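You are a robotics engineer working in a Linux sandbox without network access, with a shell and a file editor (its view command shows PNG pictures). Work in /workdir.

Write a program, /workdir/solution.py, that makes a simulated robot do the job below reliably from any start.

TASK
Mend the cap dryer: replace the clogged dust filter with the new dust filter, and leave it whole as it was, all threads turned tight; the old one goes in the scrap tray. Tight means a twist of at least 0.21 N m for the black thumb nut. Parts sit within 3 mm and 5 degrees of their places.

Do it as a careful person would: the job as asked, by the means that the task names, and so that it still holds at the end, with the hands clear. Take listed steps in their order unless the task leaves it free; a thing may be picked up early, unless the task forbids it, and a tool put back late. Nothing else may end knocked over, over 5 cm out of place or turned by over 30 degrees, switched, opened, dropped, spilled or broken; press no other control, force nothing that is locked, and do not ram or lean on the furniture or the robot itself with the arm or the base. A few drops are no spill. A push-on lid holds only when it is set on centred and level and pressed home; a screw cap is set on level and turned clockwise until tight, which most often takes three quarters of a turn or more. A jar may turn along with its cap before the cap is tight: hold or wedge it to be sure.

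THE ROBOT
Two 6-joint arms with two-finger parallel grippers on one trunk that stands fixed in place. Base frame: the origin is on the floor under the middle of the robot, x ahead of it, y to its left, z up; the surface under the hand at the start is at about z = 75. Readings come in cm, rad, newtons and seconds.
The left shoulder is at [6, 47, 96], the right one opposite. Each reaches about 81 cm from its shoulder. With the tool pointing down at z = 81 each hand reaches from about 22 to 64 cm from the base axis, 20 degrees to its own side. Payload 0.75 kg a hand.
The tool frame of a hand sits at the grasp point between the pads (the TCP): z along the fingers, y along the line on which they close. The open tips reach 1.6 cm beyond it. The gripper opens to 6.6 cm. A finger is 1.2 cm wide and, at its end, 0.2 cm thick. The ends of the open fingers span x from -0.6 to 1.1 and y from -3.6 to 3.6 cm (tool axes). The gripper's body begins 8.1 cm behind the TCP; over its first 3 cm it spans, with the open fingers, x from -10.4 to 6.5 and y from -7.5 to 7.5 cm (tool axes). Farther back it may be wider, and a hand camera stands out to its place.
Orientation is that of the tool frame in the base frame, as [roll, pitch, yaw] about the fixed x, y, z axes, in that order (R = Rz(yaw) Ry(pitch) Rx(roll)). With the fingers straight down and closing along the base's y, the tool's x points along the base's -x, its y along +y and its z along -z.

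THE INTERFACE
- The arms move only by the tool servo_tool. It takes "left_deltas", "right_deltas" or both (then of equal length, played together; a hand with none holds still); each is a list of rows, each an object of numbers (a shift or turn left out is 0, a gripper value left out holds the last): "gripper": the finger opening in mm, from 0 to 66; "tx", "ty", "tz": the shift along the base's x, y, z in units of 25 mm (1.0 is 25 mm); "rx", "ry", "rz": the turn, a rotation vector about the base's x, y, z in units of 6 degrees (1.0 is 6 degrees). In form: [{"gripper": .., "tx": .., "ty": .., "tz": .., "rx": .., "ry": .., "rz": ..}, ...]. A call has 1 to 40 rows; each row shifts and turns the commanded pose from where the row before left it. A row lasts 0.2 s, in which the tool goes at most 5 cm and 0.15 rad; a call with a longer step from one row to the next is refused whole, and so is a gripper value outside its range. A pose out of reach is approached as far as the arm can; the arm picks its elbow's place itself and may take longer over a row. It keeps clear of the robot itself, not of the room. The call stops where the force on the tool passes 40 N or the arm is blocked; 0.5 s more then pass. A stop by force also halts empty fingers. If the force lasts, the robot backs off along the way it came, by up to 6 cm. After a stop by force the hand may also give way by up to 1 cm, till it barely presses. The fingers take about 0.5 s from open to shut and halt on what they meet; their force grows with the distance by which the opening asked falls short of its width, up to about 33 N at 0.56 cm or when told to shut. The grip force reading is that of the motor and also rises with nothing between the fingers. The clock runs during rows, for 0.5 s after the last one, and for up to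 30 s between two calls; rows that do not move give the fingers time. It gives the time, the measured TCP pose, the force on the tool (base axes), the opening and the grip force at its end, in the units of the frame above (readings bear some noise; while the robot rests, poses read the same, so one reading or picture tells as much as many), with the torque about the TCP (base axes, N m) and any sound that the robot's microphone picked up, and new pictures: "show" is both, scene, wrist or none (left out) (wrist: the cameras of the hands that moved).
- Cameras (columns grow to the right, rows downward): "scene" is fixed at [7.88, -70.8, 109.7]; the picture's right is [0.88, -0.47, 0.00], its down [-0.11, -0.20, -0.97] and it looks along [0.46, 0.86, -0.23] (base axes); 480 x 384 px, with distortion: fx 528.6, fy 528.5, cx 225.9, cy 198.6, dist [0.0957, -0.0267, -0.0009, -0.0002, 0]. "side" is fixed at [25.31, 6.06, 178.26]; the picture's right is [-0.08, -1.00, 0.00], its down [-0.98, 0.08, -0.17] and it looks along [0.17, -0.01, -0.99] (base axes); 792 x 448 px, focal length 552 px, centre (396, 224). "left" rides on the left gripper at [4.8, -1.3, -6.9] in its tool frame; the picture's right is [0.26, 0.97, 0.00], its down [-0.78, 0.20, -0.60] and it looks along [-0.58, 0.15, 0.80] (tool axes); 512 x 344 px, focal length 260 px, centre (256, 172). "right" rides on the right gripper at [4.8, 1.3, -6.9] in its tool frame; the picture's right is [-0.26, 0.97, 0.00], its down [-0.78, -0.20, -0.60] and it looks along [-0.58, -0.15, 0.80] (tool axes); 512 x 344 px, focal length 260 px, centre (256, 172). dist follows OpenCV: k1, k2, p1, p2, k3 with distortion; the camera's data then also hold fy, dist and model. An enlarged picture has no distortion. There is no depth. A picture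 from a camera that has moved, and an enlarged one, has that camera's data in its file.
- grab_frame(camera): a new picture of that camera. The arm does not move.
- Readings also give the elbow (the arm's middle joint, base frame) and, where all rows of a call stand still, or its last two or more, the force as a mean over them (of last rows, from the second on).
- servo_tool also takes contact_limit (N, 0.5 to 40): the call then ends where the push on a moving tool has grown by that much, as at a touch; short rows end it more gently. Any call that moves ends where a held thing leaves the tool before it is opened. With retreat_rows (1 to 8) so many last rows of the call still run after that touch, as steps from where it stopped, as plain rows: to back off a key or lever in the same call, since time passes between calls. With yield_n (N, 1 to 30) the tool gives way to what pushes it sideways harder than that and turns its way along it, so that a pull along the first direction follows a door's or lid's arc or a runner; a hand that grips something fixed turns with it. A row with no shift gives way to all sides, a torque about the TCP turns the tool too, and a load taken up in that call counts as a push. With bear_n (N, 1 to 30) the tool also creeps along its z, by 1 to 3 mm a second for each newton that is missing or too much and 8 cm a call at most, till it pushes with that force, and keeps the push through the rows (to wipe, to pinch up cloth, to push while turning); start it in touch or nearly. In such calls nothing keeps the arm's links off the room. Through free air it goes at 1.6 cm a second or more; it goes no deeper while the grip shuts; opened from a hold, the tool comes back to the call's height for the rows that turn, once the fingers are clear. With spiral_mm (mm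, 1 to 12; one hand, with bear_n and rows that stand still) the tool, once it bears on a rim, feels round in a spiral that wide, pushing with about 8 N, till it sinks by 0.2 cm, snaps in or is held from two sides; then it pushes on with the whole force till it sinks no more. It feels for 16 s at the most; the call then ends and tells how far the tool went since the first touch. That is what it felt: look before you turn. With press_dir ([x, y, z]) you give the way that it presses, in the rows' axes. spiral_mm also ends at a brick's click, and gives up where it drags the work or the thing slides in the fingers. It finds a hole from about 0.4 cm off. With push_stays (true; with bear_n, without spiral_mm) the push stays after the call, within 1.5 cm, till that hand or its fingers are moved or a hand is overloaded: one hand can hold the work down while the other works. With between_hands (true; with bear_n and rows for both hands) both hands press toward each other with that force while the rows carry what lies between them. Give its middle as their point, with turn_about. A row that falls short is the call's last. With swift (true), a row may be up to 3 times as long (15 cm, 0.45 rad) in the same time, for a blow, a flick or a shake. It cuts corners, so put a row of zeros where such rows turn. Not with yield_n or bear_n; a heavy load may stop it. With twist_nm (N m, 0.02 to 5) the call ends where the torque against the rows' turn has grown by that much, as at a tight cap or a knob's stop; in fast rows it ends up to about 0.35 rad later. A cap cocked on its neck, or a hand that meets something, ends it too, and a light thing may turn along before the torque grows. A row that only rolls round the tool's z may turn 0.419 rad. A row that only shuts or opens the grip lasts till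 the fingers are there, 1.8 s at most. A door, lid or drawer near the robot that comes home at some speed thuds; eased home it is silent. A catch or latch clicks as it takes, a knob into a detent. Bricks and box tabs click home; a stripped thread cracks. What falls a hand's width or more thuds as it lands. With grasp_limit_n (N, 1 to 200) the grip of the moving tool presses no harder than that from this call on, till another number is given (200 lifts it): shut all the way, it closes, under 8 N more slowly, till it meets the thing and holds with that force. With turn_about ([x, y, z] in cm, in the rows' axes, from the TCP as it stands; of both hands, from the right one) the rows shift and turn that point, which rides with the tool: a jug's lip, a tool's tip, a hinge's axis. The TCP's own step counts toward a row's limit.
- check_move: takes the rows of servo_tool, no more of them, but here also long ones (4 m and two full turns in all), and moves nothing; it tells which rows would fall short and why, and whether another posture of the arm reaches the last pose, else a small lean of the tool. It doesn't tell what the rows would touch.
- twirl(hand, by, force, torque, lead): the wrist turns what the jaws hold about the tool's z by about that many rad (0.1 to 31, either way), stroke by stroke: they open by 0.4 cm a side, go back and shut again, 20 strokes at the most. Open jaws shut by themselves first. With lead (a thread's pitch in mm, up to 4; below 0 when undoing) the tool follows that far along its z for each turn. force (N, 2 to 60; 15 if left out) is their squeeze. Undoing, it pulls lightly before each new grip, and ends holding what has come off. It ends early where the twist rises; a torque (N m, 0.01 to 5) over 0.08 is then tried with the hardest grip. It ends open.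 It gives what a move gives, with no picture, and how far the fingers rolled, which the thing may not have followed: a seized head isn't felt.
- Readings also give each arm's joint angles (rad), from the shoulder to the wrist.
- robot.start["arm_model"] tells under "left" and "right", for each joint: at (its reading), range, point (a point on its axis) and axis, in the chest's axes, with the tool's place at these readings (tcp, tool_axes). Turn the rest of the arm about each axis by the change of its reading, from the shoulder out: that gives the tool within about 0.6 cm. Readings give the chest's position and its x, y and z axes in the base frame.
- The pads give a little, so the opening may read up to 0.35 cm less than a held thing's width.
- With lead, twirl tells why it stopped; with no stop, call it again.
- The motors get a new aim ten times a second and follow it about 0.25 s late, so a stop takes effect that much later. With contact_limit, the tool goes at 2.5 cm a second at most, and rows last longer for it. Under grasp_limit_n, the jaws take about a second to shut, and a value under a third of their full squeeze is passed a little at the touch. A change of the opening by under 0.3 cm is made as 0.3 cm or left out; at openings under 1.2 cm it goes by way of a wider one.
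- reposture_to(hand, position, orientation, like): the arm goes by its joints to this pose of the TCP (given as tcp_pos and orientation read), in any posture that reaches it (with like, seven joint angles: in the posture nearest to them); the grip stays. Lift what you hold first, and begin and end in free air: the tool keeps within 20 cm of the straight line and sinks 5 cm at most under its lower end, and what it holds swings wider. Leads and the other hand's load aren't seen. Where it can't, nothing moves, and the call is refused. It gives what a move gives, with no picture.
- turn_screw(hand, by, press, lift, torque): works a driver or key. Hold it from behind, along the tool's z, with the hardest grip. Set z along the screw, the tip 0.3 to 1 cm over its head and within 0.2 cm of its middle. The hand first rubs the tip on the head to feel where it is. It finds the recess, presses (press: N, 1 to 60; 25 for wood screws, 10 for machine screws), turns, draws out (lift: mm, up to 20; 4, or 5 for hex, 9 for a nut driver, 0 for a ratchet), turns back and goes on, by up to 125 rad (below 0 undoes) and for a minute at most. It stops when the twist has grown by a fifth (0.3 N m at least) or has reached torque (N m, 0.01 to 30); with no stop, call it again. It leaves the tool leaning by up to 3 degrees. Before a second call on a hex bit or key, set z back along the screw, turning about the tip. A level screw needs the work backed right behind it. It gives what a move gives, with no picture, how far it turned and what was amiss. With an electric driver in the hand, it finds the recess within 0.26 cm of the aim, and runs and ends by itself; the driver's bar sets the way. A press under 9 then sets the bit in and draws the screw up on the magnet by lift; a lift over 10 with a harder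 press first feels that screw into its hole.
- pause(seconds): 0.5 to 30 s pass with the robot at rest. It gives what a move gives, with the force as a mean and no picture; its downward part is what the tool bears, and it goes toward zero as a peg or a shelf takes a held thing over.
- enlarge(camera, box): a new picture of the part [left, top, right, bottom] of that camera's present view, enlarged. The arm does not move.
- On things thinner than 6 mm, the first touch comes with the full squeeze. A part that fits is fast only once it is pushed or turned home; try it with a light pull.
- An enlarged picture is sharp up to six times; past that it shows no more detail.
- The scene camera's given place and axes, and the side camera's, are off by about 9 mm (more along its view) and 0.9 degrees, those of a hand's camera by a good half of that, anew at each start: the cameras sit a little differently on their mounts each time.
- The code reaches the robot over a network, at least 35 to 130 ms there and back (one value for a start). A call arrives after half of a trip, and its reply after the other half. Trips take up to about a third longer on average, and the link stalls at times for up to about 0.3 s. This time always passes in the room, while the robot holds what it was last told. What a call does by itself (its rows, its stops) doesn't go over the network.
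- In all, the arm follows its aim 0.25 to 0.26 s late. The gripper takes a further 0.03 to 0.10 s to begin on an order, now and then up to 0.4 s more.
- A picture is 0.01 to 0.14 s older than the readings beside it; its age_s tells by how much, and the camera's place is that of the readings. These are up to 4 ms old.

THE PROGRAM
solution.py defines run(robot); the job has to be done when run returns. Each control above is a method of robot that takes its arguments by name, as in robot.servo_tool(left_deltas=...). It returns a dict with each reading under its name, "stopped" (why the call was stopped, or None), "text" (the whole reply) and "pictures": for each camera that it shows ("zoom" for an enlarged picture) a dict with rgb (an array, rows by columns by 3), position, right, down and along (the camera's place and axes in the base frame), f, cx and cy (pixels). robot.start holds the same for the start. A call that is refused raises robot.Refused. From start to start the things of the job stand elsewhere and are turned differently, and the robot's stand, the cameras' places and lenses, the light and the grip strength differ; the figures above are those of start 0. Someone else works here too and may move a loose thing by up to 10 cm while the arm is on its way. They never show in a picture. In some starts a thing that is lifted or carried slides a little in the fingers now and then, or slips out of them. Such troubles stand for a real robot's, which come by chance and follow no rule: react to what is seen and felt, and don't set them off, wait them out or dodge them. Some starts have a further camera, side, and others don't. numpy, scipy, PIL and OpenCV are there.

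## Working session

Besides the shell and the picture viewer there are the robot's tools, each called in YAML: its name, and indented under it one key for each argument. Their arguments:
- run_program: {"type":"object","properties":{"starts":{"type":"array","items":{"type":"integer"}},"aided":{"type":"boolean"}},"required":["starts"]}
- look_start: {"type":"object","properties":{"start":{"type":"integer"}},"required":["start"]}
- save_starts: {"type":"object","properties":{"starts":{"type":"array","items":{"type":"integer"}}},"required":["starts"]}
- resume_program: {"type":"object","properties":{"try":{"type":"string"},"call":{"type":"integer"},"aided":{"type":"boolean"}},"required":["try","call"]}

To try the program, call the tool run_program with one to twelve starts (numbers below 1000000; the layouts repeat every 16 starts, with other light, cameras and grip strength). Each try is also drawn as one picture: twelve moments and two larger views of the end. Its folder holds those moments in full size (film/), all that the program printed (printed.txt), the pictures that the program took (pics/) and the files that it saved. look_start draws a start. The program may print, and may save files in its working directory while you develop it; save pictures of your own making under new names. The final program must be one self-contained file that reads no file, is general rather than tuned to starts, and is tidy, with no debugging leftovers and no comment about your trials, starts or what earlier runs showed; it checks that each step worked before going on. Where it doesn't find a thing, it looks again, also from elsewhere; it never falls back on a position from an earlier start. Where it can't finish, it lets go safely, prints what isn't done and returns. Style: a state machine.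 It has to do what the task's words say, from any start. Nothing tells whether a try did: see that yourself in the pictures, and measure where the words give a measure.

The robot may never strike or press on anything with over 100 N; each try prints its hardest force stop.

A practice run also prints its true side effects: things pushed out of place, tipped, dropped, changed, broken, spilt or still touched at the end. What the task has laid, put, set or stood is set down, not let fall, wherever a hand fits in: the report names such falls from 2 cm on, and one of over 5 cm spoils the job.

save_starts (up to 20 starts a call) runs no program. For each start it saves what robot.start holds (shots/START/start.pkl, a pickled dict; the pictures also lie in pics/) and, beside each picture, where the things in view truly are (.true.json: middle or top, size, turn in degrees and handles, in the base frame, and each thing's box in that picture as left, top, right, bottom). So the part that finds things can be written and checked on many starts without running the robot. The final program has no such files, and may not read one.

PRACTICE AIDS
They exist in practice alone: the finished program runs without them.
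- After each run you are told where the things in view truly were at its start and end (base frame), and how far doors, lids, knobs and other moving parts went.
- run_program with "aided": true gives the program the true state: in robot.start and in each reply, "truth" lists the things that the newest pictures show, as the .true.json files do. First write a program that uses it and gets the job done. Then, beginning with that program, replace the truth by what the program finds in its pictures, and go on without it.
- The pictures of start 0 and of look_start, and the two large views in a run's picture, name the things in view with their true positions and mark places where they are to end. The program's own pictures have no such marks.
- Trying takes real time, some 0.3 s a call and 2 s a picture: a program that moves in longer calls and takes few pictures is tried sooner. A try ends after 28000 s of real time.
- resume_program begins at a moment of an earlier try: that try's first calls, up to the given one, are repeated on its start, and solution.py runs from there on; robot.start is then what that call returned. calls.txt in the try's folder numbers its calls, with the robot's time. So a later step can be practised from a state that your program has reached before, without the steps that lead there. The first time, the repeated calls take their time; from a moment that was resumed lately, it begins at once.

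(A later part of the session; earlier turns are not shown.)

```bash
cd /workdir && wc -l src/*.py && cat src/j_job.py
```

```text
   106 src/a_math.py
   191 src/b_solids.py
   236 src/c_vision.py
    76 src/d_hand.py
    66 src/e_chain.py
   186 src/f_arm.py
    78 src/g_belief.py
   179 src/h_parts.py
   286 src/i_plan.py
   733 src/j_job.py
  2137 total
# ---------------------------------------------------------------- the job

TIGHT = 0.21        # N m, as the task asks
TIGHT_AIM = 0.36    # well above that, as the reading isn't exact
PATIENCE = 20       # how many troubles are put up with
LOOKOUTS = ((40, 16), (45, -8), (34, 26), (48, -18), (48, 12), (32, 0))
# the looks for a lost part: how far from its last place in x and y, from what height, and within what radius
SEARCHES = ([(0.0, 0.0, 24.0, 11.0), (0.0, 0.0, 30.0, 14.0), (0.0, 0.0, 38.0, 28.0)]
            + [(far * math.cos(a), far * math.sin(a), 26.0, 12.0) for far in (14.0, 28.0) for a in around(int(far / 2.3))])


class State(enum.Enum):
    """Each state is run by the method of Job with its name, which gives the next state."""

    (SURVEY, CHOOSE, UNSCREW, DRAW_OFF, LOOK_ROUND, PLAN, MAKE_ROOM, APPROACH, GRASP, LIFT, CARRY, SET_DOWN, SEAT,
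     RELEASE, SCREW, HAUL_BACK, TIGHTEN, RECOVER, SEARCH, GIVE_UP, FINISH, END) = range(22)


def teal_spots(view):
    """Pixels in the middle of the view's teal patches, the largest first."""
    mask = ((view.tones[..., 1] < -2.0) & (view.tones[..., 2] < -0.8)).astype(np.uint8)
    _, _, stats, middles = cv2.connectedComponentsWithStats(mask)
    areas = stats[1:, cv2.CC_STAT_AREA]
    return [middles[1 + k] + 0.5 for k in np.argsort(-areas)[:4] if areas[k] > 60]


def redness(view, tones):
    return np.where((tones[:, 1] > 2.0) & (tones[:, 2] > 0.9), 1.0, -1.0)


def levelled(T, z=BOARD_TOP):
    return upright(T[0, 3], T[1, 3], z, yaw_of(T))


class Job:
    def __init__(self, robot):
        self.robot, self.arms = robot, [Arm(robot, "left"), Arm(robot, "right")]
        self.belief = Belief(self.arms)
        self.bench = bench = Bench(self.belief)
        self.planner = Planner(bench, self.arms)
        outer = [bench.cage, *bench.nuts, bench.hood, bench.guard, bench.charcoal]
        self.steps = ([(part, Site.BOARD) for part in outer] + [(bench.clogged, Site.TRAY)]
                      + [(part, Site.DRYER) for part in [bench.fresh] + outer[::-1]])
        self.state, self.troubles, self.last_trouble, self.stops = State.SURVEY, 0, "", 0
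        self.arm = self.arms[1]
        self.hold = self.site = self.taker = self.target = self.stroke = self.anchor = self.droop = self.home = None
        self.creep, self.hauls = np.eye(4), 0   # how the strokes have moved the dryer from its home

    def run(self):
        while self.state is not State.END:
            try:
                self.state = getattr(self, self.state.name.lower())()
            except (Trouble, self.robot.Refused) as trouble:
                self.note(trouble)
                self.state = State.RECOVER
            if self.troubles >= PATIENCE and self.state in (State.RECOVER, State.PLAN):
                self.state = State.GIVE_UP

    def note(self, trouble):
        self.troubles, self.last_trouble = self.troubles + 1, str(trouble)

    @property
    def part(self):
        return self.steps[0][0]

    # ------------------------------------------------------------ moving about

    def travel(self, goal, opening=None):
        arm, holding = self.arm, self.steps and self.part.site is Site.HAND
        load = (self.part, self.hold) if holding else ()
        for T in self.planner.route(arm, goal, max(arm.opening, opening or 0), *load):
            way = arm.miss(T)
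            if holding and -way[2] > max(2.0, norm(way[:2])):
                arm.descend(T)
            else:
                arm.go(T, 2.0 if holding else 3.0, opening)

    def rest(self):
        self.travel(shift(28, 42 * self.arm.side, BOARD_TOP + 34) @ pointing_down(math.pi, 0.1))

    def use(self, arm):
        if self.arm is not arm:
            self.rest()
        self.arm = arm

    def look_from_above(self, point, height, used, either_arm=False):
        if either_arm and point[1] * self.arm.side < -13:
            self.use(self.arms[self.arm is self.arms[0]])
        used.append(self.planner.viewpoint(self.arm, np.array([point[0], point[1], BOARD_TOP]), height, used))
        self.travel(used[-1], WIDE_OPEN)
        if not self.arm.calibrated:
            self.arm.calibrate()
        return self.arm.look()

    # ------------------------------------------------------------ seeing

    def sight_dryer(self, view, radius=0.0, turns=(0.0,), but=None):
        solids, others = self.bench.dryer_model(but)
        if self.part.site is Site.HAND:
            others.append(Placed(self.part.solids, self.arm.T @ self.hold))
        return self.belief.sight(self.arm, view, solids, others, radius, turns)

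    def find_dryer(self, view):
        """Find the dryer for the first time, by the teal knob of its cage."""
        bench, fits = self.bench, []
        solids = [BASE] + [Placed(part.solids, part.seat) for part in (bench.cage, bench.hood, *bench.nuts)]
        knob = bench.cage.seat[2, 3] + bench.cage.top - 0.5
        for pixel in teal_spots(view):
            guess = shift(*view.on_level(pixel, BOARD_TOP + knob)[:2], BOARD_TOP)
            spread = self.belief.spread_at(self.arm, guess[:3, 3]) + spread_of(0.6, 0.6, 0.2, 0.01, 0.01, 0.05)
            for start in scan(view, [BASE], guess, 3.5, HALF_ROUND, keep=3):
                start = nudged(start, np.r_[0, 0, 0, np.cross(UP, twist_between(start, guess)[:3]) / knob])
                near = locate(view, solids, start, 0.2 * spread)[0]
                fits.append(fit_edges(view, solids, near.T, guess @ spin("z", yaw_of(near.T)), spread))
        best = max(fits, key=lambda fit: fit.merit, default=None)
        if best and best.holds(0.5, 120):
            self.belief.dryer = levelled(best.T)
            if not self.belief.take_in(self.arm, view, solids, (), best.T):
                self.belief.dryer = None

    def find_loose(self, view, part, guess, radius):
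        """The fit of a part that lies within radius of guess, or None."""
        bench = self.bench
        spread = spread_of(0.5, 0.5, 0.35, 0.03, 0.03, 0.1)
        fits = [fit for fit in locate(view, part.solids, guess, spread, bench.screens(part), radius, part.turns)
                if guess[2, 3] > BOARD_TOP + 4 or bench.has_room(part, fit.T)]
        if fits and part is self.part and fits[0].holds(0.3, 12) and not fits[0].holds(0.8):
            fits[0] = self.try_tilts(view, fits[0])
        return next((fit for fit in fits if fit.holds(0.5 if radius < 5 else 0.62, 20)), None)

    def try_tilts(self, view, fit):
        """A clearly better fit of the part as leaning on something, or else the fit as it is."""
        part, middle = self.part, shift(z=self.part.hull[0].top / 2)
        starts = shift(z=0.3) @ fit.T @ middle @ spin("z", around(6)) @ spin("y", 0.35) @ spin("z", -around(6))
        spread, screens = spread_of(0.4, 0.4, 0.3, 0.12, 0.12, 0.1), self.bench.screens(part)
        best = max((locate(view, part.solids, T, spread, screens)[0] for T in starts @ inv(middle)),
                   key=lambda fit: fit.merit)
        return best if best.holds(0.75, 25) and best.merit > 1.3 * fit.merit and tilt_of(best.T) > TILTED else fit

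    def find_on_seat(self, view, part, rises=(0.0,)):
        """Whether the view shows the part on or over its seat. If it doesn't sit right there, it counts as astray."""
        seat, spread = self.bench.dryer @ part.seat, spread_of(0.3, 0.3, 0.3, 0.04, 0.04, 0.05)
        fit = max((locate(view, part.solids, shift(z=rise) @ seat, spread, self.bench.screens(part), 0.8)[0]
                   for rise in rises), key=lambda fit: fit.merit)
        off = twist_between(seat, fit.T)
        if not fit.holds(0.5) or fit.merit < 9 or off[2] < -0.7:
            return False
        right = norm(off[:2]) < part.leeway and abs(off[2]) < 0.35 and norm(off[3:5]) < 0.08
        part.site, part.pose = Site.DRYER if right or part.threaded else Site.ASTRAY, fit.T
        return True

    def find_bulky_parts(self, view):
        """Bring the places of the waiting hood and cage up to date. Gives those of them that the view shows."""
        found = []
        for part in (self.bench.hood, self.bench.cage):
            for radius in (1.5, 11.0) if part.site is Site.BOARD and part is not self.part else ():
                fit = self.find_loose(view, part, levelled(part.pose), radius)
                if fit and fit.holds(0.5, 60):
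                    part.pose = fit.T
                    found.append(part)
                    break
        return found

    def hood_offset(self, view):
        """How far the hood stands beside the middle of the base, as far as the view shows it."""
        bench, hood = self.bench, self.bench.hood
        seen = self.sight_dryer(view, 1.5, but=hood)
        spread = spread_of(0.15, 0.15, 0.1, 0.01, 0.01, 0.02)
        fit = fit_edges(view, hood.solids, bench.pose_of(hood), bench.pose_of(hood), spread, bench.screens(hood))
        return np.clip((inv(bench.dryer) @ fit.T if seen and fit.holds(0.5, 60) else hood.seat)[:2, 3], -0.2, 0.2)

    def find_tray(self, views, guess, radius):
        others = [Placed(part.hull, self.bench.pose_of(part)) for part in self.bench.standing()]
        if self.part.site is Site.HAND:
            others.append(Placed(self.part.hull, self.arm.T @ self.hold))
        tray, cover = find_patch(views, redness, TRAY[0].half[:2], levelled(guess, BOARD_TOP + 2), radius,
                                 wrap(HALF_ROUND[:9], math.pi / 2), others)
        if cover > 0.4:
            self.bench.tray = levelled(tray)
        return cover > 0.4

    def find_board(self, views):
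        """The board is the patch that has the colour round the dryer's foot."""
        things = [Placed([BASE], self.bench.dryer), Placed(Cage.hull, self.bench.pose_of(self.bench.cage))]
        ring = apply(self.bench.dryer, np.c_[13 * np.cos(around(90)), 9 * np.sin(around(90)), np.zeros(90)])
        colours = {view: np.median(view.sample(view.project(ring[view.shows(ring, things)])[0][None])[0], axis=0)
                   for view in views if view.shows(ring, things).sum() > 10}

        def likeness(view, tones):
            return np.where(np.linalg.norm((tones - colours[view])[:, 1:], axis=1) < 0.6, 1.0, -1.0)

        board, cover = find_patch(colours, likeness, BOARD_HALF, shift(42, 5, BOARD_TOP), 18.0,
                                  span(-0.12, 0.12, 0.02), things)
        return board if cover > 0.5 else None

    def tray_has_moved(self, view, distance):
        before = self.bench.tray
        if not self.find_tray([view], before, 12.0):
            self.arm.go(self.planner.above(self.arm, self.arm.T, 14.0, self.arm.opening), 1.5)
            if not self.find_tray([self.arm.look()], before, 16.0):
                raise Trouble("the tray isn't where it was")
            return True
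        return norm((self.bench.tray - before)[:2, 3]) > distance

    def observe(self, radius, view=None):
        """Look at the part where it lies. Gives how far it is from where it was thought to be."""
        part, before, view = self.part, self.bench.pose_of(self.part), view or self.arm.look()
        if part.site is Site.DRYER:
            found = self.sight_dryer(view, radius)
        else:
            found = self.find_loose(view, part, levelled(before) if part.site is Site.BOARD else before, radius)
            if found:
                part.pose, part.site = found.T, Site.ASTRAY if tilt_of(found.T) > TILTED else part.site
        if not found:
            raise Trouble("the %s isn't where it was" % part.name)
        moved = twist_between(before, self.bench.pose_of(part))
        return norm(moved[:3]) + 8 * abs(moved[5])

    def inspect_hold(self):
        """Look at how the part sits in the fingers, and give the view."""
        arm, part, view = self.arm, self.part, self.arm.look()
        if abs(arm.opening - part.width) > 0.45:
            raise Trouble("the %s isn't in the fingers" % part.name)
        held, across = arm.T @ self.hold, arm.T[:3, 1]
        swing = np.r_[np.cross(across, held[:3, 3] - apply(arm.T, PADS)), across]
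        spread = spread_of(0.25, 0.25, 0.25, 0.02, 0.02, 0.06) + np.outer(swing, swing) * 0.12 ** 2
        best = locate(view, part.solids, held, spread, radius=0.8)[0]
        for angle in (0.15, -0.15, 0.3, -0.3, 0.5, -0.5):
            if best.share < 0.6:
                swung = arm.T @ shift(*PADS) @ spin("y", angle) @ shift(*-PADS) @ self.hold
                best = max(best, locate(view, part.solids, swung, spread, radius=0.8)[0], key=lambda fit: fit.merit)
        if not best.holds(0.4, 15):
            raise Trouble("the %s can't be made out in the fingers" % part.name)
        self.hold = inv(arm.T) @ best.T
        return view

    # ------------------------------------------------------------ states: taking stock

    def survey(self):
        bench, views, used = self.bench, {arm: [] for arm in self.arms}, {arm: [] for arm in self.arms}
        for arm in self.arms:
            arm.go(self.planner.raised(arm, arm.T, BOARD_TOP + 30)[1], 2.0)
        for k, point in enumerate(LOOKOUTS):
            self.use(self.arms[k % 2])
            for _ in range(2):
                aim = point if bench.dryer is None or views[self.arm] else bench.dryer[:2, 3]
                view = self.look_from_above(aim, 38.0, used[self.arm])
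                if bench.dryer is None:
                    self.find_dryer(view)
                if bench.dryer is not None and self.sight_dryer(view, 3.0):
                    views[self.arm].append(view)
            if all(views[arm] and arm.calibrated for arm in self.arms) and self.take_stock(sum(views.values(), [])):
                return State.CHOOSE
        self.last_trouble = "the dryer, the new filter or the tray can't be found"
        return State.GIVE_UP

    def take_stock(self, views):
        bench, board = self.bench, self.find_board(views)
        if board is None or not self.find_tray(views, board, 34.0):
            return False
        fits = [self.find_loose(view, bench.fresh, board, 32.0) for view in views]
        fits = [fit for fit in fits if fit and fit.holds(0.5, 40)]
        if fits:
            bench.fresh.pose = max(fits, key=lambda fit: fit.merit).T
            bench.board, bench.fresh.site = board, Site.BOARD
        return bool(fits)

    def choose(self):
        part, site = self.steps[0]
        on_stud = isinstance(part, Nut) and part.site is Site.DRYER
        if part.site is site and (not on_stud or part.tight):
            self.steps, self.hauls = self.steps[1:], 0
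            return State.CHOOSE if self.steps else State.FINISH
        if on_stud:
            return State.SCREW if site is Site.DRYER else State.UNSCREW
        return State.LOOK_ROUND

    def look_round(self):
        """See to the hood: the close views don't show it, and it is tall enough to be in the gripper's way."""
< truncated lines 292-412 >
...()[2] < 0.3

        if not self.sight_dryer(self.inspect_hold(), 2.5):
            raise Trouble("the dryer can't be made out")
        arm.go(at(part.clear), 1.0)
        arm.align(at(part.clear), 0.15, 2)
        arm.descend(at(part.entry + 0.7))
        self.sight_dryer(self.inspect_hold())
        arm.align(at(part.entry + 0.4), 0.2, 2)
        arm.steer(at(part.entry), guide(), 0.06)
        if not isinstance(part, Nut):
            arm.press_down(3.0)
        self.belief.loosen(0.1, 0.01)
        if not seated():
            arm.press_down(4.0, spiral_mm=4)
        if not seated():
            arm.press_down(3.0)
        if not seated():
            raise Trouble("the %s doesn't find its seat" % part.name)
        for _ in range(3 if part is bench.cage else 0):   # its pin has play in the hood
            self.sight_dryer(self.inspect_hold())
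            if norm(off()[:2]) < 0.07:
                break
            arm.steer(at(part.entry), guide(), 0.05, 3)
        return State.RELEASE

    def let_go(self):
        arm, part = self.arm, self.part
        arm.grip(part.gape)
        arm.go(shift(z=part.top - part.grip + 1.0) @ arm.T, 0.5)

    def release(self):
        part, arm = self.part, self.arm
        part.site, part.pose = self.site, arm.T @ self.hold
        self.let_go()
        arm.go(self.planner.above(arm, arm.T, 2.0, part.gape), 1.5)
        view = arm.look()
        if part.site is not Site.DRYER:
            self.observe(1.5, view)
            if part.site is Site.TRAY:
                self.find_tray([view], self.bench.tray, 12.0)
                part.site = self.bench.site_at(part.pose)
        elif not (self.sight_dryer(view, 1.5, but=part) and self.find_on_seat(view, part)):
            raise Trouble("the %s doesn't show on its seat" % part.name)
        elif part.site is Site.ASTRAY:
            part.leeway += 0.03
            self.note("the %s doesn't sit right" % part.name)
        return State.CHOOSE

    # ------------------------------------------------------------ states: the nuts

    def stroke_pose(self, roll=0.0, rise=0.0):
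        """The tool round the nut, rolled from mid-stroke and raised by so much."""
        return shift(z=rise) @ self.bench.pose_of(self.part) @ self.stroke @ spin("z", roll)

    def straddle(self):
        """Bring the open fingers round the nut."""
        arm, self.stroke = self.planner.strokes(self.part, self.arm)
        self.use(arm)
        self.travel(self.planner.above(arm, self.stroke_pose(), 4.0, NUT_GAPE), NUT_GAPE)
        self.observe(3.0)
        arm.go(self.planner.above(arm, self.stroke_pose(), 1.8, NUT_GAPE), 1.0)
        self.observe(1.0)
        arm.align(self.stroke_pose(rise=1.3), 0.2, 2)
        arm.descend(self.stroke_pose(rise=0.2))
        self.part.wound, self.stops, self.anchor, self.droop = False, 0, None, 0.2
        self.home = self.bench.dryer @ inv(self.creep)

    def see_nut(self):
        """Look where the strokes have left the dryer, and how high the nut stands on its stud."""
        nut, bench, view = self.part, self.bench, self.arm.look()
        self.belief.loosen(0.2, 0.02)
        seen = self.sight_dryer(view, 1.2, but=nut)
        spread = spread_of(0.12, 0.12, 0.15, 0.01, 0.01, 0.01)
        fit = locate(view, nut.solids, bench.pose_of(nut), spread, bench.screens(nut))[0]
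        if not (seen and fit.holds(0.4, 15)):
            raise Trouble("the %s doesn't show on its stud" % nut.name)
        nut.seen_at((inv(bench.dryer) @ fit.T)[2, 3])
        self.creep = inv(self.home) @ bench.dryer

    def centre_on_nut(self, roll, play=0.0):
        """Stand round the nut, and give that pose. Within play the hand keeps to its first place.

        The strokes draw the nut onto the hand's axis, so a hand that always followed would walk off with the dryer.
        """
        for _ in range(2):
            self.see_nut()
            tool = self.stroke_pose(roll)
            self.anchor = self.stroke_pose() if self.anchor is None else self.anchor
            back = (self.anchor - self.stroke_pose())[:2, 3]
            tool = shift(*back * min(1.0, play / max(norm(back), 0.01))) @ tool
            miss = self.arm.miss(tool)
            if not play or norm(miss[:3]) > 0.3 or norm(miss[3:]) > 0.05:
                self.arm.align(tool, 0.1, 3)
            if norm(miss[3:]) < 0.2:
                break
        return tool

    def wind(self, sweep, count=4, force=LIGHT_GRIP, play=0.4, keep_hold=False):
        """Give the nut some strokes, clockwise if sweep is positive. Gives whether they all ran."""
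        nut, tool = self.part, self.centre_on_nut(-sweep / 2, play)
        stopped = self.arm.strokes(shift(z=self.droop) @ tool, count, sweep, NUT_GAPE, force, keep_hold)
        nut.wound, self.stops = True, self.stops + 1 if stopped else 0
        if self.stops > 2:
            raise Trouble(stopped)
        if stopped:
            self.arm.grip(NUT_GAPE)
        if sweep < 0 or not stopped:   # in doubt the nut counts as looser
            nut.turns_out -= count * sweep / SWEEP / 8
        if not (stopped or keep_hold):
            self.droop = np.clip(self.droop + 0.5 * self.arm.miss(tool)[2], -0.2, 0.6)
        return not stopped

    def leave_nut(self):
        self.see_nut()
        self.arm.align(self.stroke_pose(), 0.2, 1)
        self.arm.go(self.stroke_pose(rise=1.5), 0.5)

    def way_home(self):
        return ((self.home - self.bench.dryer) @ self.part.seat)[:3, 3] * (1, 1, 0)

    def has_crept(self, distance):
        """Whether the nut's end of the dryer is that far from home, while the nut is fit to draw it by."""
        return norm(self.way_home()) > distance and 0.5 < self.part.turns_out < 4.0 and self.hauls < 3

    def haul_back(self):
        nut, arm = self.part, self.arm
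        self.hauls += 1
        for _ in range(4):
            tool, way = self.centre_on_nut(0.0), self.way_home()
            goal = shift(*unit(way) * min(norm(way), 1.6)) @ tool
            if norm(way) < 0.6 or not np.isfinite(arm.chain.strain(arm.chain.solve(goal))):
                break
            arm.grip(0.0, 2 * LIGHT_GRIP)
            start = arm.T
            arm.pull(goal, 3)
            arm.feel_slack()
            arm.go(arm.T, 0.5)
            arm.grip(NUT_GAPE)
            self.belief.dragged(nut.seat[0, 3], (arm.T - start)[:3, 3] * (1, 1, 0))
        self.leave_nut()
        return State.CHOOSE

    def unscrew(self):
        nut = self.part
        self.straddle()
        if nut.rise < 0.1 or nut.tight:
            self.wind(-SWEEP / 2, 3, FIRM_GRIP, 0.0)
        nut.tight, start = False, nut.turns_out
        while nut.turns_out < Nut.thread_turns - (0.9 if nut.rise > 0.35 else -2.0):
            if nut.turns_out > start + 3 and nut.rise < 0.12:
                nut.turns_out, nut.tight = 0.0, True
                raise Trouble("the %s doesn't turn" % nut.name)
            self.wind(-SWEEP)
            if self.has_crept(2.0):
                return State.HAUL_BACK
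        return State.DRAW_OFF

    def draw_off(self):
        """One more stroke, and a try to lift the nut: once it is loose, a new grip could knock it off its stud."""
        nut, arm, bench = self.part, self.arm, self.bench
        if nut.turns_out > Nut.thread_turns + 5:
            nut.turns_out = Nut.thread_turns - 1.0
            raise Trouble("the %s doesn't come off" % nut.name)
        if not self.wind(-SWEEP, 1, play=0.3, keep_hold=True):
            return State.DRAW_OFF
        if abs(arm.opening - nut.width) > 0.45:
            raise Trouble("the fingers missed the %s" % nut.name)
        arm.grip(0.0, 2 * LIGHT_GRIP)
        start, self.hold = arm.T, inv(arm.T) @ bench.pose_of(nut)
        self.belief.loosen(0.2, 0.02)
        for rise in (1.2, 2.3):
            arm.pull(shift(z=rise) @ start, 2)
            if self.dryer_hangs():
                arm.feel_slack()
                arm.go(start, 0.5)
                arm.play([STILL] + [arm.roll(SWEEP / 2)] * 2, NUT_GAPE)
                return State.DRAW_OFF
        nut.lies_at(Site.HAND, bench.pose_of(nut))
        self.site, self.taker = Site.BOARD, arm
        arm.grip(0.0)
        arm.go(shift(z=bench.lift_from(nut, nut.pose, Site.DRYER)) @ start, 0.5)
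        self.inspect_hold()
        return State.CARRY

    def dryer_hangs(self):
        """Whether the lifted nut has taken its end of the dryer along."""
        nut, dryer, view = self.part, self.bench.dryer, self.arm.look()
        solids, others = self.bench.dryer_model(but=nut)
        others = [other for other in others if other.solids is not nut.solids]
        others.append(Placed(nut.solids, self.arm.T @ self.hold))
        far, rise = -math.copysign(BASE.half[0], nut.seat[0, 3]), (others[-1].T - dryer @ nut.seat)[2, 3]
        spread = self.belief.prediction(self.arm)[1] + spread_of(0.3, 0.3, 0.1, 0.01, 0.01, 0.03)
        tilts = spin("y", np.array([0.0, 0.5, 0.9]) * rise / (far - nut.seat[0, 3]))
        fit = max((locate(view, solids, T, spread, others)[0] for T in dryer @ shift(far) @ tilts @ shift(-far)),
                  key=lambda fit: fit.merit)
        if not fit.holds(0.4):
            return self.arm.force[2] < -7.0
        return ((fit.T - dryer) @ nut.seat)[2, 3] > 0.45 * rise

    def screw(self):
        nut = self.part
        self.straddle()
        if not nut.threaded:
            nut.threaded = True
            for count in (1, 3):
                self.wind(SWEEP, count, play=0.0)
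        while nut.turns_out > 0.5:
            if nut.rise > Nut.pitch * nut.turns_out + 0.35:
                return self.start_nut_anew()
            if self.has_crept(1.3):
                return State.HAUL_BACK
            if not self.wind(SWEEP) and nut.turns_out < 1:
                break
        return State.TIGHTEN

    def start_nut_anew(self):
        nut = self.part
        self.note("the %s doesn't run down its stud" % nut.name)
        nut.turns_out, nut.tight = min(nut.rise / Nut.pitch, Nut.thread_turns) - 1.0, True
        self.steps.insert(0, (nut, Site.BOARD))
        self.leave_nut()
        return State.CHOOSE

    def wrench(self):
        """Grip the nut hard and turn it in small steps till it is tight.

        Gives the highest twist of the first steps: in the later ones, the leaning fingers strain against the stud.
        """
        arm = self.arm
        self.centre_on_nut(-SWEEP / 2)
        arm.play([arm.roll(0.06)] * 2)
        friction, twists = max(arm.twist, 0.03), [0.0]
        arm.grip(0.0)
        while len(twists) < 14 and twists[-1] < TIGHT_AIM and arm.opening > Nut.width - 0.15:
            if arm.play([arm.roll(0.05)]):
                break
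            twists.append(arm.twist - friction)
        arm.grip(NUT_GAPE)
        return max(twists[:9])

    def tighten(self):
        """Wrench the nut till it has twice proved tight; strokes on a tight nut would drag the dryer along."""
        nut, twists, before = self.part, [0.0], self.bench.dryer
        for _ in range(16):
            twists.append(self.wrench())
            if sorted(twists)[-2] > TIGHT + 0.07 or abs(twist_between(before, self.bench.dryer)[5]) > 0.12:
                break
            if twists[-1] < 0.08 and nut.rise > 0.25:
                self.wind(SWEEP)
        self.see_nut()
        if nut.rise > 0.35:
            return self.start_nut_anew()
        self.leave_nut()
        if max(twists) < TIGHT + 0.03:
            raise Trouble("the %s isn't tight yet" % nut.name)
        nut.tight = True
        return State.CHOOSE

    # ------------------------------------------------------------ states: when something has gone wrong

    def recover(self):
        part, arm, bench = self.part, self.arm, self.bench
        if bench.board is None:
            return State.SURVEY
        if part.site is Site.HAND:
            part.pose = arm.T @ self.hold
            if abs(arm.opening - part.width) < 0.45:
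                over_dryer = norm((part.pose - bench.dryer @ part.seat)[:2, 3]) < 1.5
                rise = bench.lift_from(part, part.pose, Site.DRYER) if over_dryer else 1.5
                arm.go(shift(z=min(rise, max(1.0, BOARD_TOP + part.clear - part.pose[2, 3]))) @ arm.T, 0.5)
                if self.troubles % 3 == 0:
                    self.site = Site.BOARD
                self.inspect_hold()
                return State.CARRY
            part.site = Site.ASTRAY
        arm.grip(max(arm.opening, part.gape))
        arm.move(self.planner.above(arm, arm.T, part.top - part.grip + 2.0, part.gape), 0.5)
        return State.SEARCH

    def search(self):
        part, bench, used = self.part, self.bench, []
        last = bench.pose_of(part)
        for k, (x, y, height, radius) in enumerate(SEARCHES):
            spot = shift(x, y) @ last
            if bench.margin_at(spot[:3, 3]) < -4.0:
                continue
            height = max(height, last[2, 3] - BOARD_TOP + part.top + 14)
            view = self.look_from_above(spot[:2, 3], height, used if k < 3 else [], either_arm=True)
            seen = self.sight_dryer(view, 11.0, wrap(HALF_ROUND, math.pi), but=part)
            self.find_bulky_parts(view)
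            if seen and part.site in (Site.DRYER, Site.ASTRAY) and self.find_on_seat(view, part, (0.0, 1.5)):
                return State.CHOOSE
            for level in () if part.threaded and k < 2 else (BOARD_TOP, BOARD_TOP + BASE_TOP):
                fit = self.find_loose(view, part, levelled(spot, level), radius)
                if fit:
                    self.find_tray([view], bench.tray, 12.0)
                    part.lies_at(bench.site_at(fit.T), fit.T)
                    return State.CHOOSE
        self.last_trouble = "the %s can't be found" % part.name
        return State.GIVE_UP

    def give_up(self):
        left = ["%s to the %s" % (part.name, site.name.lower()) for part, site in self.steps]
        print("Stopped, because %s. Not done: %s." % (self.last_trouble, "; ".join(left)))
        try:
            if self.part.site is Site.HAND:
                self.site, self.taker = Site.BOARD, self.arm
                self.carry()
                self.arm.descend(shift(z=0.8) @ self.target @ inv(self.hold))
        except (Trouble, self.robot.Refused):
            pass
        try:
            if self.part.site is Site.HAND:
                for _ in range(3):
                    self.arm.press_down(2.0)
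                self.part.site, self.part.pose = Site.ASTRAY, self.arm.T @ self.hold
            self.let_go()
            self.rest()
        except (Trouble, self.robot.Refused):
            pass
        return State.END

    def finish(self):
        print("The new dust filter is in, the dryer is whole with both nuts tight, and the old filter is in the tray.")
        try:
            self.rest()
        except (Trouble, self.robot.Refused):
            pass
        return State.END


def run(robot):
    Job(robot).run()
```

```bash
cd /workdir && cat src/i_plan.py
```

```text
# ---------------------------------------------------------------- planning

LEANS = np.radians(np.arange(-35, 36, 5))
LEAN_COSTS = 4 * LEANS ** 2 + 15 * np.maximum(LEANS - 0.15, 0) ** 2   # the camera sees badly from low down
STROKE_HEIGHT = 1.0   # of the pads above a nut's foot
NUT_GAPE = 3.8
CROWDED = 9.0         # the cost of having to make room
HEADROOM = 14.5       # above this over the board, no loose part can be in the way
SWEEP = 0.8           # of one stroke; it turns the eight-sided nut on by one side


def skin_of(part):
    return np.vstack([solid.skin() for solid in part.hull])


class Planner:
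    """Chooses postures, grasps, places and routes by their cost; what can't be done costs infinitely much."""

    def __init__(self, bench, arms):
        self.bench, self.arms = bench, arms

    def arm_room(self, arm, q, **leaving_out):
        """The least distance of the gripper's body, wrist and forearm from anything, for each posture."""
        _, elbow, wrist, tool = arm.chain.frames(q)
        limbs = np.concatenate([apply(wrist, np.outer((0, 3, 6), UP)),
                                apply(elbow, np.outer((0, 7, 14, 20, 25), UP))], axis=-2)
        return np.minimum(self.bench.room_at(apply(tool, arm.body), **leaving_out).min(axis=-1),
                          self.bench.room_at(limbs, **leaving_out).min(axis=-1) - 4.0)

    def pose_cost(self, arm, tools, opening, **leaving_out):
        """The cost of standing at each of the tool poses."""
        q = arm.chain.solve(tools)
        cost = arm.chain.strain(q)
        open_to = np.isfinite(cost)
        if open_to.any():
            body = self.arm_room(arm, q[open_to], **leaving_out)
            fingers = self.bench.room_at(apply(tools[open_to], finger_points(opening)), **leaving_out).min(axis=-1)
            cost[open_to] += np.where((body > 0.45) & (fingers > 0.12), 2 * np.maximum(1.5 - body, 0) ** 2, np.inf)
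        return cost

    def place_cost(self, arm, part, poses, holds, site):
        """The cost of lifting the part from poses, or lowering it to them; holds are its poses in the tool frame."""
        tools = poses @ inv(holds)
        lift = self.bench.lift_from(part, poses.reshape(-1, 4, 4)[0], site)
        return np.maximum(*(self.pose_cost(arm, shift(z=z) @ tools, part.gape, but=part, tray=site is not Site.TRAY)
                            for z in (0.0, lift)))

    def blur(self, arm, part, tool, hold):
        """How badly a picture from this pose would show the held part's place over the dryer."""
        camera, held = arm.camera_at(tool, part.width), Placed(part.solids, tool @ hold)
        solids, others = self.bench.dryer_model(but=part)
        bars = [Placed(part.hull, held.T)] + [other for other in others if other.solids is not part.solids]
        prior = spread_of(0.4, 0.4, 0.2, 0.01, 0.01, 0.04)
        dryer = camera.expected_spread(Placed(solids, self.bench.dryer), prior, bars)
        own = camera.expected_spread(held, prior)
        return tuple(math.sqrt(s[0, 0] + s[1, 1] + (0 if part.round and s is own else STUD_X ** 2 * s[5, 5]))
                     for s in (dryer, own))

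    def with_sight(self, arm, part, cost, poses, holds):
        """The costs with that of the view added, for the cheapest of the ways to hold the part over its seat."""
        poses, holds = (np.broadcast_to(T, cost.shape + (4, 4)).reshape(-1, 4, 4) for T in (poses, holds))
        total, lift = np.full(cost.size, np.inf), shift(z=part.clear - part.seat[2, 3])
        for k in np.argsort(cost, axis=None)[:120]:
            if cost.flat[k] < total.min() + (0 if part.round else 3):
                dryer, own = self.blur(arm, part, lift @ poses[k] @ inv(holds[k]), holds[k])
                total[k] = cost.flat[k] + min(4 * dryer, 1.0) + 10 * own
        return total.reshape(cost.shape)

    def grasps(self, arm, part, site):
        """The ways for the arm to take the part to the site, as (cost, hold), the cheapest first."""
        holds = inv(shift(z=part.grip) @ pointing_down(HEADINGS[:, None], LEANS) @ shift(*-PADS))
        here = self.bench.pose_of(part)
        fits = Placed(part.hull, np.eye(4)).distance(apply(inv(holds), arm.body)).min(axis=-1) > 0.5
        cost = np.where(fits, LEAN_COSTS, np.inf) + self.place_cost(arm, part, here, holds, part.site)
        if site is not Site.BOARD:
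            there = self.place_cost(arm, part, self.goal(part, site), holds, site)
            cost = cost + np.minimum(there, there.min(axis=0) + (np.min(part.yaw_cost) if site is Site.DRYER else 0))
        if not part.round:
            cost = self.with_sight(arm, part, cost, self.goal(part, Site.DRYER), holds)
        cost, holds = cost.ravel(), holds.reshape(-1, 4, 4)
        return [(cost[k], holds[k]) for k in np.argsort(cost)[:12] if np.isfinite(cost[k])]

    def goal(self, part, site):
        return self.bench.dryer @ part.seat if site is Site.DRYER else self.bench.tray @ shift(z=TRAY_FLOOR)

    def places(self, part, site, taker):
        """The poses that the part may take at the site, with their costs."""
        if site is Site.BOARD:
            return self.free_spots(part, taker)
        turned = part.yaw_cost if site is Site.DRYER else 0.0
        return self.goal(part, site) @ spin("z", HEADINGS), np.where(HEADINGS == 0, 0.0, turned)

    def placing(self, arm, part, hold, site, poses, cost):
        """The cost and the pose of the best of these places for the held part."""
        poses = shift(z=max(0.0, 0.2 - apply(inv(hold), finger_points(part.gape))[:, 2].min())) @ poses
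        rough = cost + arm.chain.strain(arm.chain.solve(poses @ inv(hold)))
        likely = np.argsort(rough)[:400]
        poses, cost = poses[likely], cost[likely] + self.place_cost(arm, part, poses[likely], hold, site)
        if site is Site.DRYER:
            cost = self.with_sight(arm, part, cost, poses, hold)
        return cost.min(), poses[cost.argmin()]

    def reach_costs(self, arm, part, spots):
        """How awkward it is for the arm to take the part from each spot."""
        away, leans = arm.chain.shoulder - spots[:, :3, 3], LEANS[LEANS >= 0]
        tools = shift(z=part.grip + 3) @ spots[:, None] @ pointing_down(np.arctan2(away[:, 1:2], away[:, :1]), leans)
        return (arm.chain.strain(arm.chain.solve(tools @ shift(*-PADS))) + 4 * leans ** 2).min(axis=1)

    def spot_costs(self, part, spots, but):
        """For each spot and heading, how tight a place it is for the part."""
        bench, skin, middles = self.bench, skin_of(part), spots[:, :3, 3] + 0.4 * UP

        def room_at(points):
            return np.minimum.reduce([thing.distance(points) for thing in bench.obstacles(but)]
                                     + [bench.surroundings(points) + 0.5])

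        radius, cost = part.hull[0].radius, np.full((len(spots), len(HEADINGS)), np.inf)
        margin = bench.margin_at(middles) - 0.55 * radius
        free = (room_at(middles) > max(radius + 1.2, 4.0)) & (margin > 1.0)
        poses = spots[free, None] @ spin("z", HEADINGS[:1 if part.round else None])
        room = room_at(apply(poses, skin[skin[:, 2] == skin[:, 2].min()] * (1, 1, 0) + 0.4 * UP)).min(axis=-1)
        cost[free] = np.where(room > 1.2, 0.12 * np.maximum(4.0 - room, 0) ** 2, np.inf)
        extra = 0.1 * np.maximum(3.5 - margin, 0) ** 2 + 0.01 * np.linalg.norm(middles - bench.dryer[:3, 3], axis=-1)
        for T in bench.bad_spots:
            extra += np.maximum(part.bulk + 8 - np.linalg.norm(spots[:, :2, 3] - T[:2, 3], axis=-1), 0)
        if part is bench.hood:   # it would be in the gripper's way
            for T in (bench.dryer, bench.tray, bench.pose_of(bench.fresh)):
                extra += 0.03 * np.maximum(16 - np.linalg.norm(spots[:, :2, 3] - T[:2, 3], axis=-1), 0) ** 2
        return cost + extra[:, None]

    def crowding(self, part, spots):
        """For each spot of the part, the least cost found for then parking the parts that are still to come off."""
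        bench, waiting = self.bench, []
        for later in [bench.hood, bench.clogged, bench.guard, bench.charcoal, *bench.nuts]:
            if later is part or later.site is not Site.DRYER or bench.fresh.site is Site.DRYER:
                continue
            arms = self.takers(later, Site.DRYER)
            reach = np.min([self.reach_costs(arm, later, spots) for arm in arms[:1] or self.arms], axis=0)
            if later is bench.clogged:   # it needs a spot only if it has to change hands
                scrappers = self.takers(later, Site.TRAY)
                if not scrappers or set(arms) & set(scrappers):
                    continue
                reach += self.reach_costs(scrappers[0], later, spots)
            waiting.append((later.bulk, reach + self.spot_costs(later, spots, part).min(axis=1)))
        apart = np.linalg.norm(spots[:, None, :2, 3] - spots[:, :2, 3], axis=-1)
        best, dice = np.full(len(spots), np.inf), np.random.default_rng(0)
        for _ in range(24):
            room, total = apart - part.bulk, np.zeros(len(spots))
            for bulk, cost in waiting:
                usable = np.flatnonzero(np.isfinite(cost))
                if len(usable):
                    offers = np.where(room[:, usable] > bulk, cost[usable], CROWDED)
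                    pick = (offers + spots[usable, :2, 3] @ dice.normal(0, 0.06, 2)).argmin(axis=1)
                    total += offers[np.arange(len(spots)), pick]
                    room = np.minimum(room, apart[usable[pick]] - bulk)
                else:
                    total += CROWDED
            best = np.minimum(best, total)
        return best

    def free_spots(self, part, taker):
        """Poses on the board where the part may wait till the taker fetches it, with their costs."""
        x, y = grid(span(-15, 15, 1.5), span(-30, 30, 1.5)).T
        spots = shift(*apply(self.bench.board, np.c_[x, y, 0 * x]).T[:2], BOARD_TOP)
        crowding = self.crowding(part, spots)
        if part is self.bench.cage and not part.shifted:   # where it is in the way, the other arm can move it on
            handed_on = np.max([self.reach_costs(arm, part, spots) for arm in self.arms], axis=0)
            crowding = np.minimum(crowding, handed_on + CROWDED)
        cost = self.spot_costs(part, spots, part) + (self.reach_costs(taker, part, spots) + crowding)[:, None]
        return (spots[:, None] @ spin("z", HEADINGS)).reshape(-1, 4, 4), cost.ravel()

    def transfer(self, part, site, busy):
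        """The cost, arm, hold, site and taker of the part's next move; by way of the board if need be."""
        for target, taker in [(site, None)] + [(Site.BOARD, taker) for taker in self.takers(part, site)]:
            best = (np.inf,)
            for arm in sorted(self.arms, key=lambda arm: arm is not busy):
                grasps = self.grasps(arm, part, target)
                places = self.places(part, target, taker or arm) if grasps else None
                for cost, hold in grasps:
                    cost += 0.5 * (arm is not busy)
                    if cost + places[1].min() + 0.5 < best[0]:
                        cost += self.placing(arm, part, hold, target, *places)[0]
                        best = (cost, arm, hold) if cost < best[0] else best
            if np.isfinite(best[0]):
                return (*best, target, taker or best[1])
        return np.inf, None, None, None, None

    def takers(self, part, site):
        """The arms that could put the part at the site, the handiest first."""
        if site is Site.BOARD:
            return []
        holds = inv(shift(z=part.grip) @ pointing_down(HEADINGS[:, None], LEANS) @ shift(*-PADS))
        tools = shift(z=np.array([0.0, self.bench.lift_from(part, self.goal(part, site), site)]))[:, None, None]
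        tools = tools @ self.goal(part, site) @ inv(holds)
        costs = {arm: (arm.chain.strain(arm.chain.solve(tools)).max(axis=0) + LEAN_COSTS).min() for arm in self.arms}
        return sorted((arm for arm in self.arms if np.isfinite(costs[arm])), key=costs.get)

    def strokes(self, nut, busy):
        """The arm for turning the nut, and its tool's pose in the nut's frame at mid-stroke."""
        rolls, leans = around(64), np.radians([0, 4, 8, 11, 14, 17, 20, 23])
        half = round(SWEEP / 2 / rolls[1])
        axes = shift(z=STROKE_HEIGHT) @ pointing_down(around(16)[:, None], leans)
        tools = axes[:, :, None] @ spin("z", rolls) @ shift(-0.6 * PADS[0], 0.0, -PADS[2])
        down, best = shift(z=-nut.rise) @ self.bench.pose_of(nut) @ tools, (np.inf,)
        for arm in self.arms:
            cost = self.pose_cost(arm, down, NUT_GAPE, but=nut)
            cost = np.maximum(cost, arm.chain.strain(arm.chain.solve(shift(z=1.0) @ down)))
            cost += 30 * tools[..., 2, 1] ** 2 + 25 * leans[:, None] ** 2 + 0.5 * (arm is not busy)
            above = np.maximum(*(self.pose_cost(arm, shift(z=z) @ down[:, :, ::2], NUT_GAPE, but=nut)
                                 for z in (1.5, 3.0))).repeat(2, axis=-1)
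            total = np.max([np.roll(cost, k, axis=-1) for k in range(-half, half + 1)], axis=0) + 0.3 * above
            if total.min() < best[0]:
                best = (total.min(), arm, tools.reshape(-1, 4, 4)[total.argmin()])
        if not np.isfinite(best[0]):
            raise Trouble("no arm can turn the %s" % nut.name)
        return best[1:]

    def peek(self, arm, part, hold, seat):
        """A pose near the seat from which the dryer shows well beside the held part."""
        over = shift(z=part.clear - part.seat[2, 3]) @ seat @ inv(hold)
        moves = [(0.0, 0.0, 0.0)] + [(r * math.cos(a), r * math.sin(a), z) for a in around(8)
                                     for r, z in ((3.5, 1.0), (7.0, 1.0), (11.0, 1.0))]
        tools = shift(*np.transpose(moves)) @ over
        cost = self.pose_cost(arm, tools, part.width) + 0.04 * np.linalg.norm(moves, axis=1)
        cost[1:][self.bench.room_at(apply(tools[1:] @ hold, skin_of(part))).min(axis=-1) < 1.4] = np.inf
        for k in np.flatnonzero(np.isfinite(cost)):
            cost[k] += 10 * self.blur(arm, part, tools[k], hold)[0]
        return tools[cost.argmin()]

    def viewpoint(self, arm, point, height, used=()):
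        """A pose from which the camera looks down on the point from that height, unlike the poses used so far."""
        tools = pointing_down(HEADINGS[:, None], LEANS).reshape(-1, 4, 4)
        rays = tools[:, :3, :3] @ arm.camera_at(np.eye(4), WIDE_OPEN).rays((256, 135))
        eyes = point + rays * (height / np.minimum(rays[:, 2:], -0.2))
        tools[:, :3, 3] = eyes - tools[:, :3, :3] @ arm.mount[:3, 3]
        cost = self.pose_cost(arm, tools, WIDE_OPEN) + 8 * (1 + unit(rays)[:, 2])
        cost += 0.15 * np.abs(arm.chain.solve(tools) - arm.posture)[:, 5]
        cost[self.bench.room_at(apply(tools, PADS)) < 4.0] = np.inf
        for T in used:
            cost += 2 * np.exp(-wrap(yaw_of(tools) - yaw_of(T)) ** 2)
        if not np.isfinite(cost.min()):
            raise Trouble("the %s hand can't get a view" % arm.name)
        return tools[cost.argmin()]

    def raised(self, arm, T, z):
        """Poses within reach with the pads at that height: one that leans further than T, one drawn inwards."""
        chain, T = arm.chain, shift(z=z - apply(T, PADS)[2]) @ T
        inward = unit((chain.shoulder - T[:3, 3]) * (1, 1, 0))
        steps, turn = np.arange(25)[:, None], np.cross(UP, inward)
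        leaning = np.array([nudged(T, np.r_[0, 0, 0, 0.03 * k * turn]) for k in steps])
        drawn = shift(*(0.7 * steps * inward).T) @ T
        return [poses[(chain.strain(chain.solve(poses)) + 0.1 * steps[:, 0]).argmin()] for poses in (leaning, drawn)]

    def above(self, arm, T, rise, opening):
        """The tool so far above T, or as near to that as the arm can stand."""
        tools = np.array([shift(z=rise) @ T] + self.raised(arm, T, apply(T, PADS)[2] + rise))
        return tools[(self.pose_cost(arm, tools, opening) + (0.0, 0.7, 1.5)).argmin()]

    def route(self, arm, goal, opening, part=None, hold=None):
        """Tool poses that lead to the goal well clear of everything; longer ways go over the loose parts' heads."""
        points = finger_points(opening)
        if part:
            points = np.vstack([points, apply(hold, skin_of(part))])
        start = arm.T
        low, high = sorted(apply(T, PADS)[2] for T in (start, goal))
        ways = [[goal]]
        for z in [low, high] + list(np.arange(high + 2, max(high + 5, BOARD_TOP + 36), 2.0)):
            for A, B in zip(self.raised(arm, start, max(z, apply(start, PADS)[2])),
                            self.raised(arm, goal, max(z, apply(goal, PADS)[2]))):
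                ways.append([T for T, end in ((A, start), (B, goal)) if norm(twist_between(T, end)) > 0.3] + [goal])
        best = (np.inf,)
        for way in ways:
            q = arm.chain.solve(np.array([start] + way))
            tools = np.concatenate([arm.chain.path(a, b, 1.0) for a, b in zip(q, q[1:])])
            q = arm.chain.solve(tools)
            room = np.minimum(self.arm_room(arm, q), self.bench.room_at(apply(tools, points)).min(axis=-1))
            strain = np.minimum(arm.chain.strain(q), 30)
            steps = np.diff(apply(tools, PADS), axis=0)
            is_low = apply(tools[1:], points)[..., 2].min(axis=-1) < BOARD_TOP + HEADROOM
            length = np.linalg.norm(steps, axis=1).sum() + 4 * np.linalg.norm(steps[is_low, :2], axis=1).sum()
            cost = 0.04 * length + 0.2 * len(way) + 0.3 * (np.maximum(2.5 - room, 0) ** 2).sum() + 0.02 * strain.sum()
            if room.min() > min(0.5, room[0] - 0.2, room[-1] - 0.2) and cost < best[0]:
                best = (cost, way)
        if not np.isfinite(best[0]):
            raise Trouble("the %s hand finds no clear way" % arm.name)
        return best[1]
```

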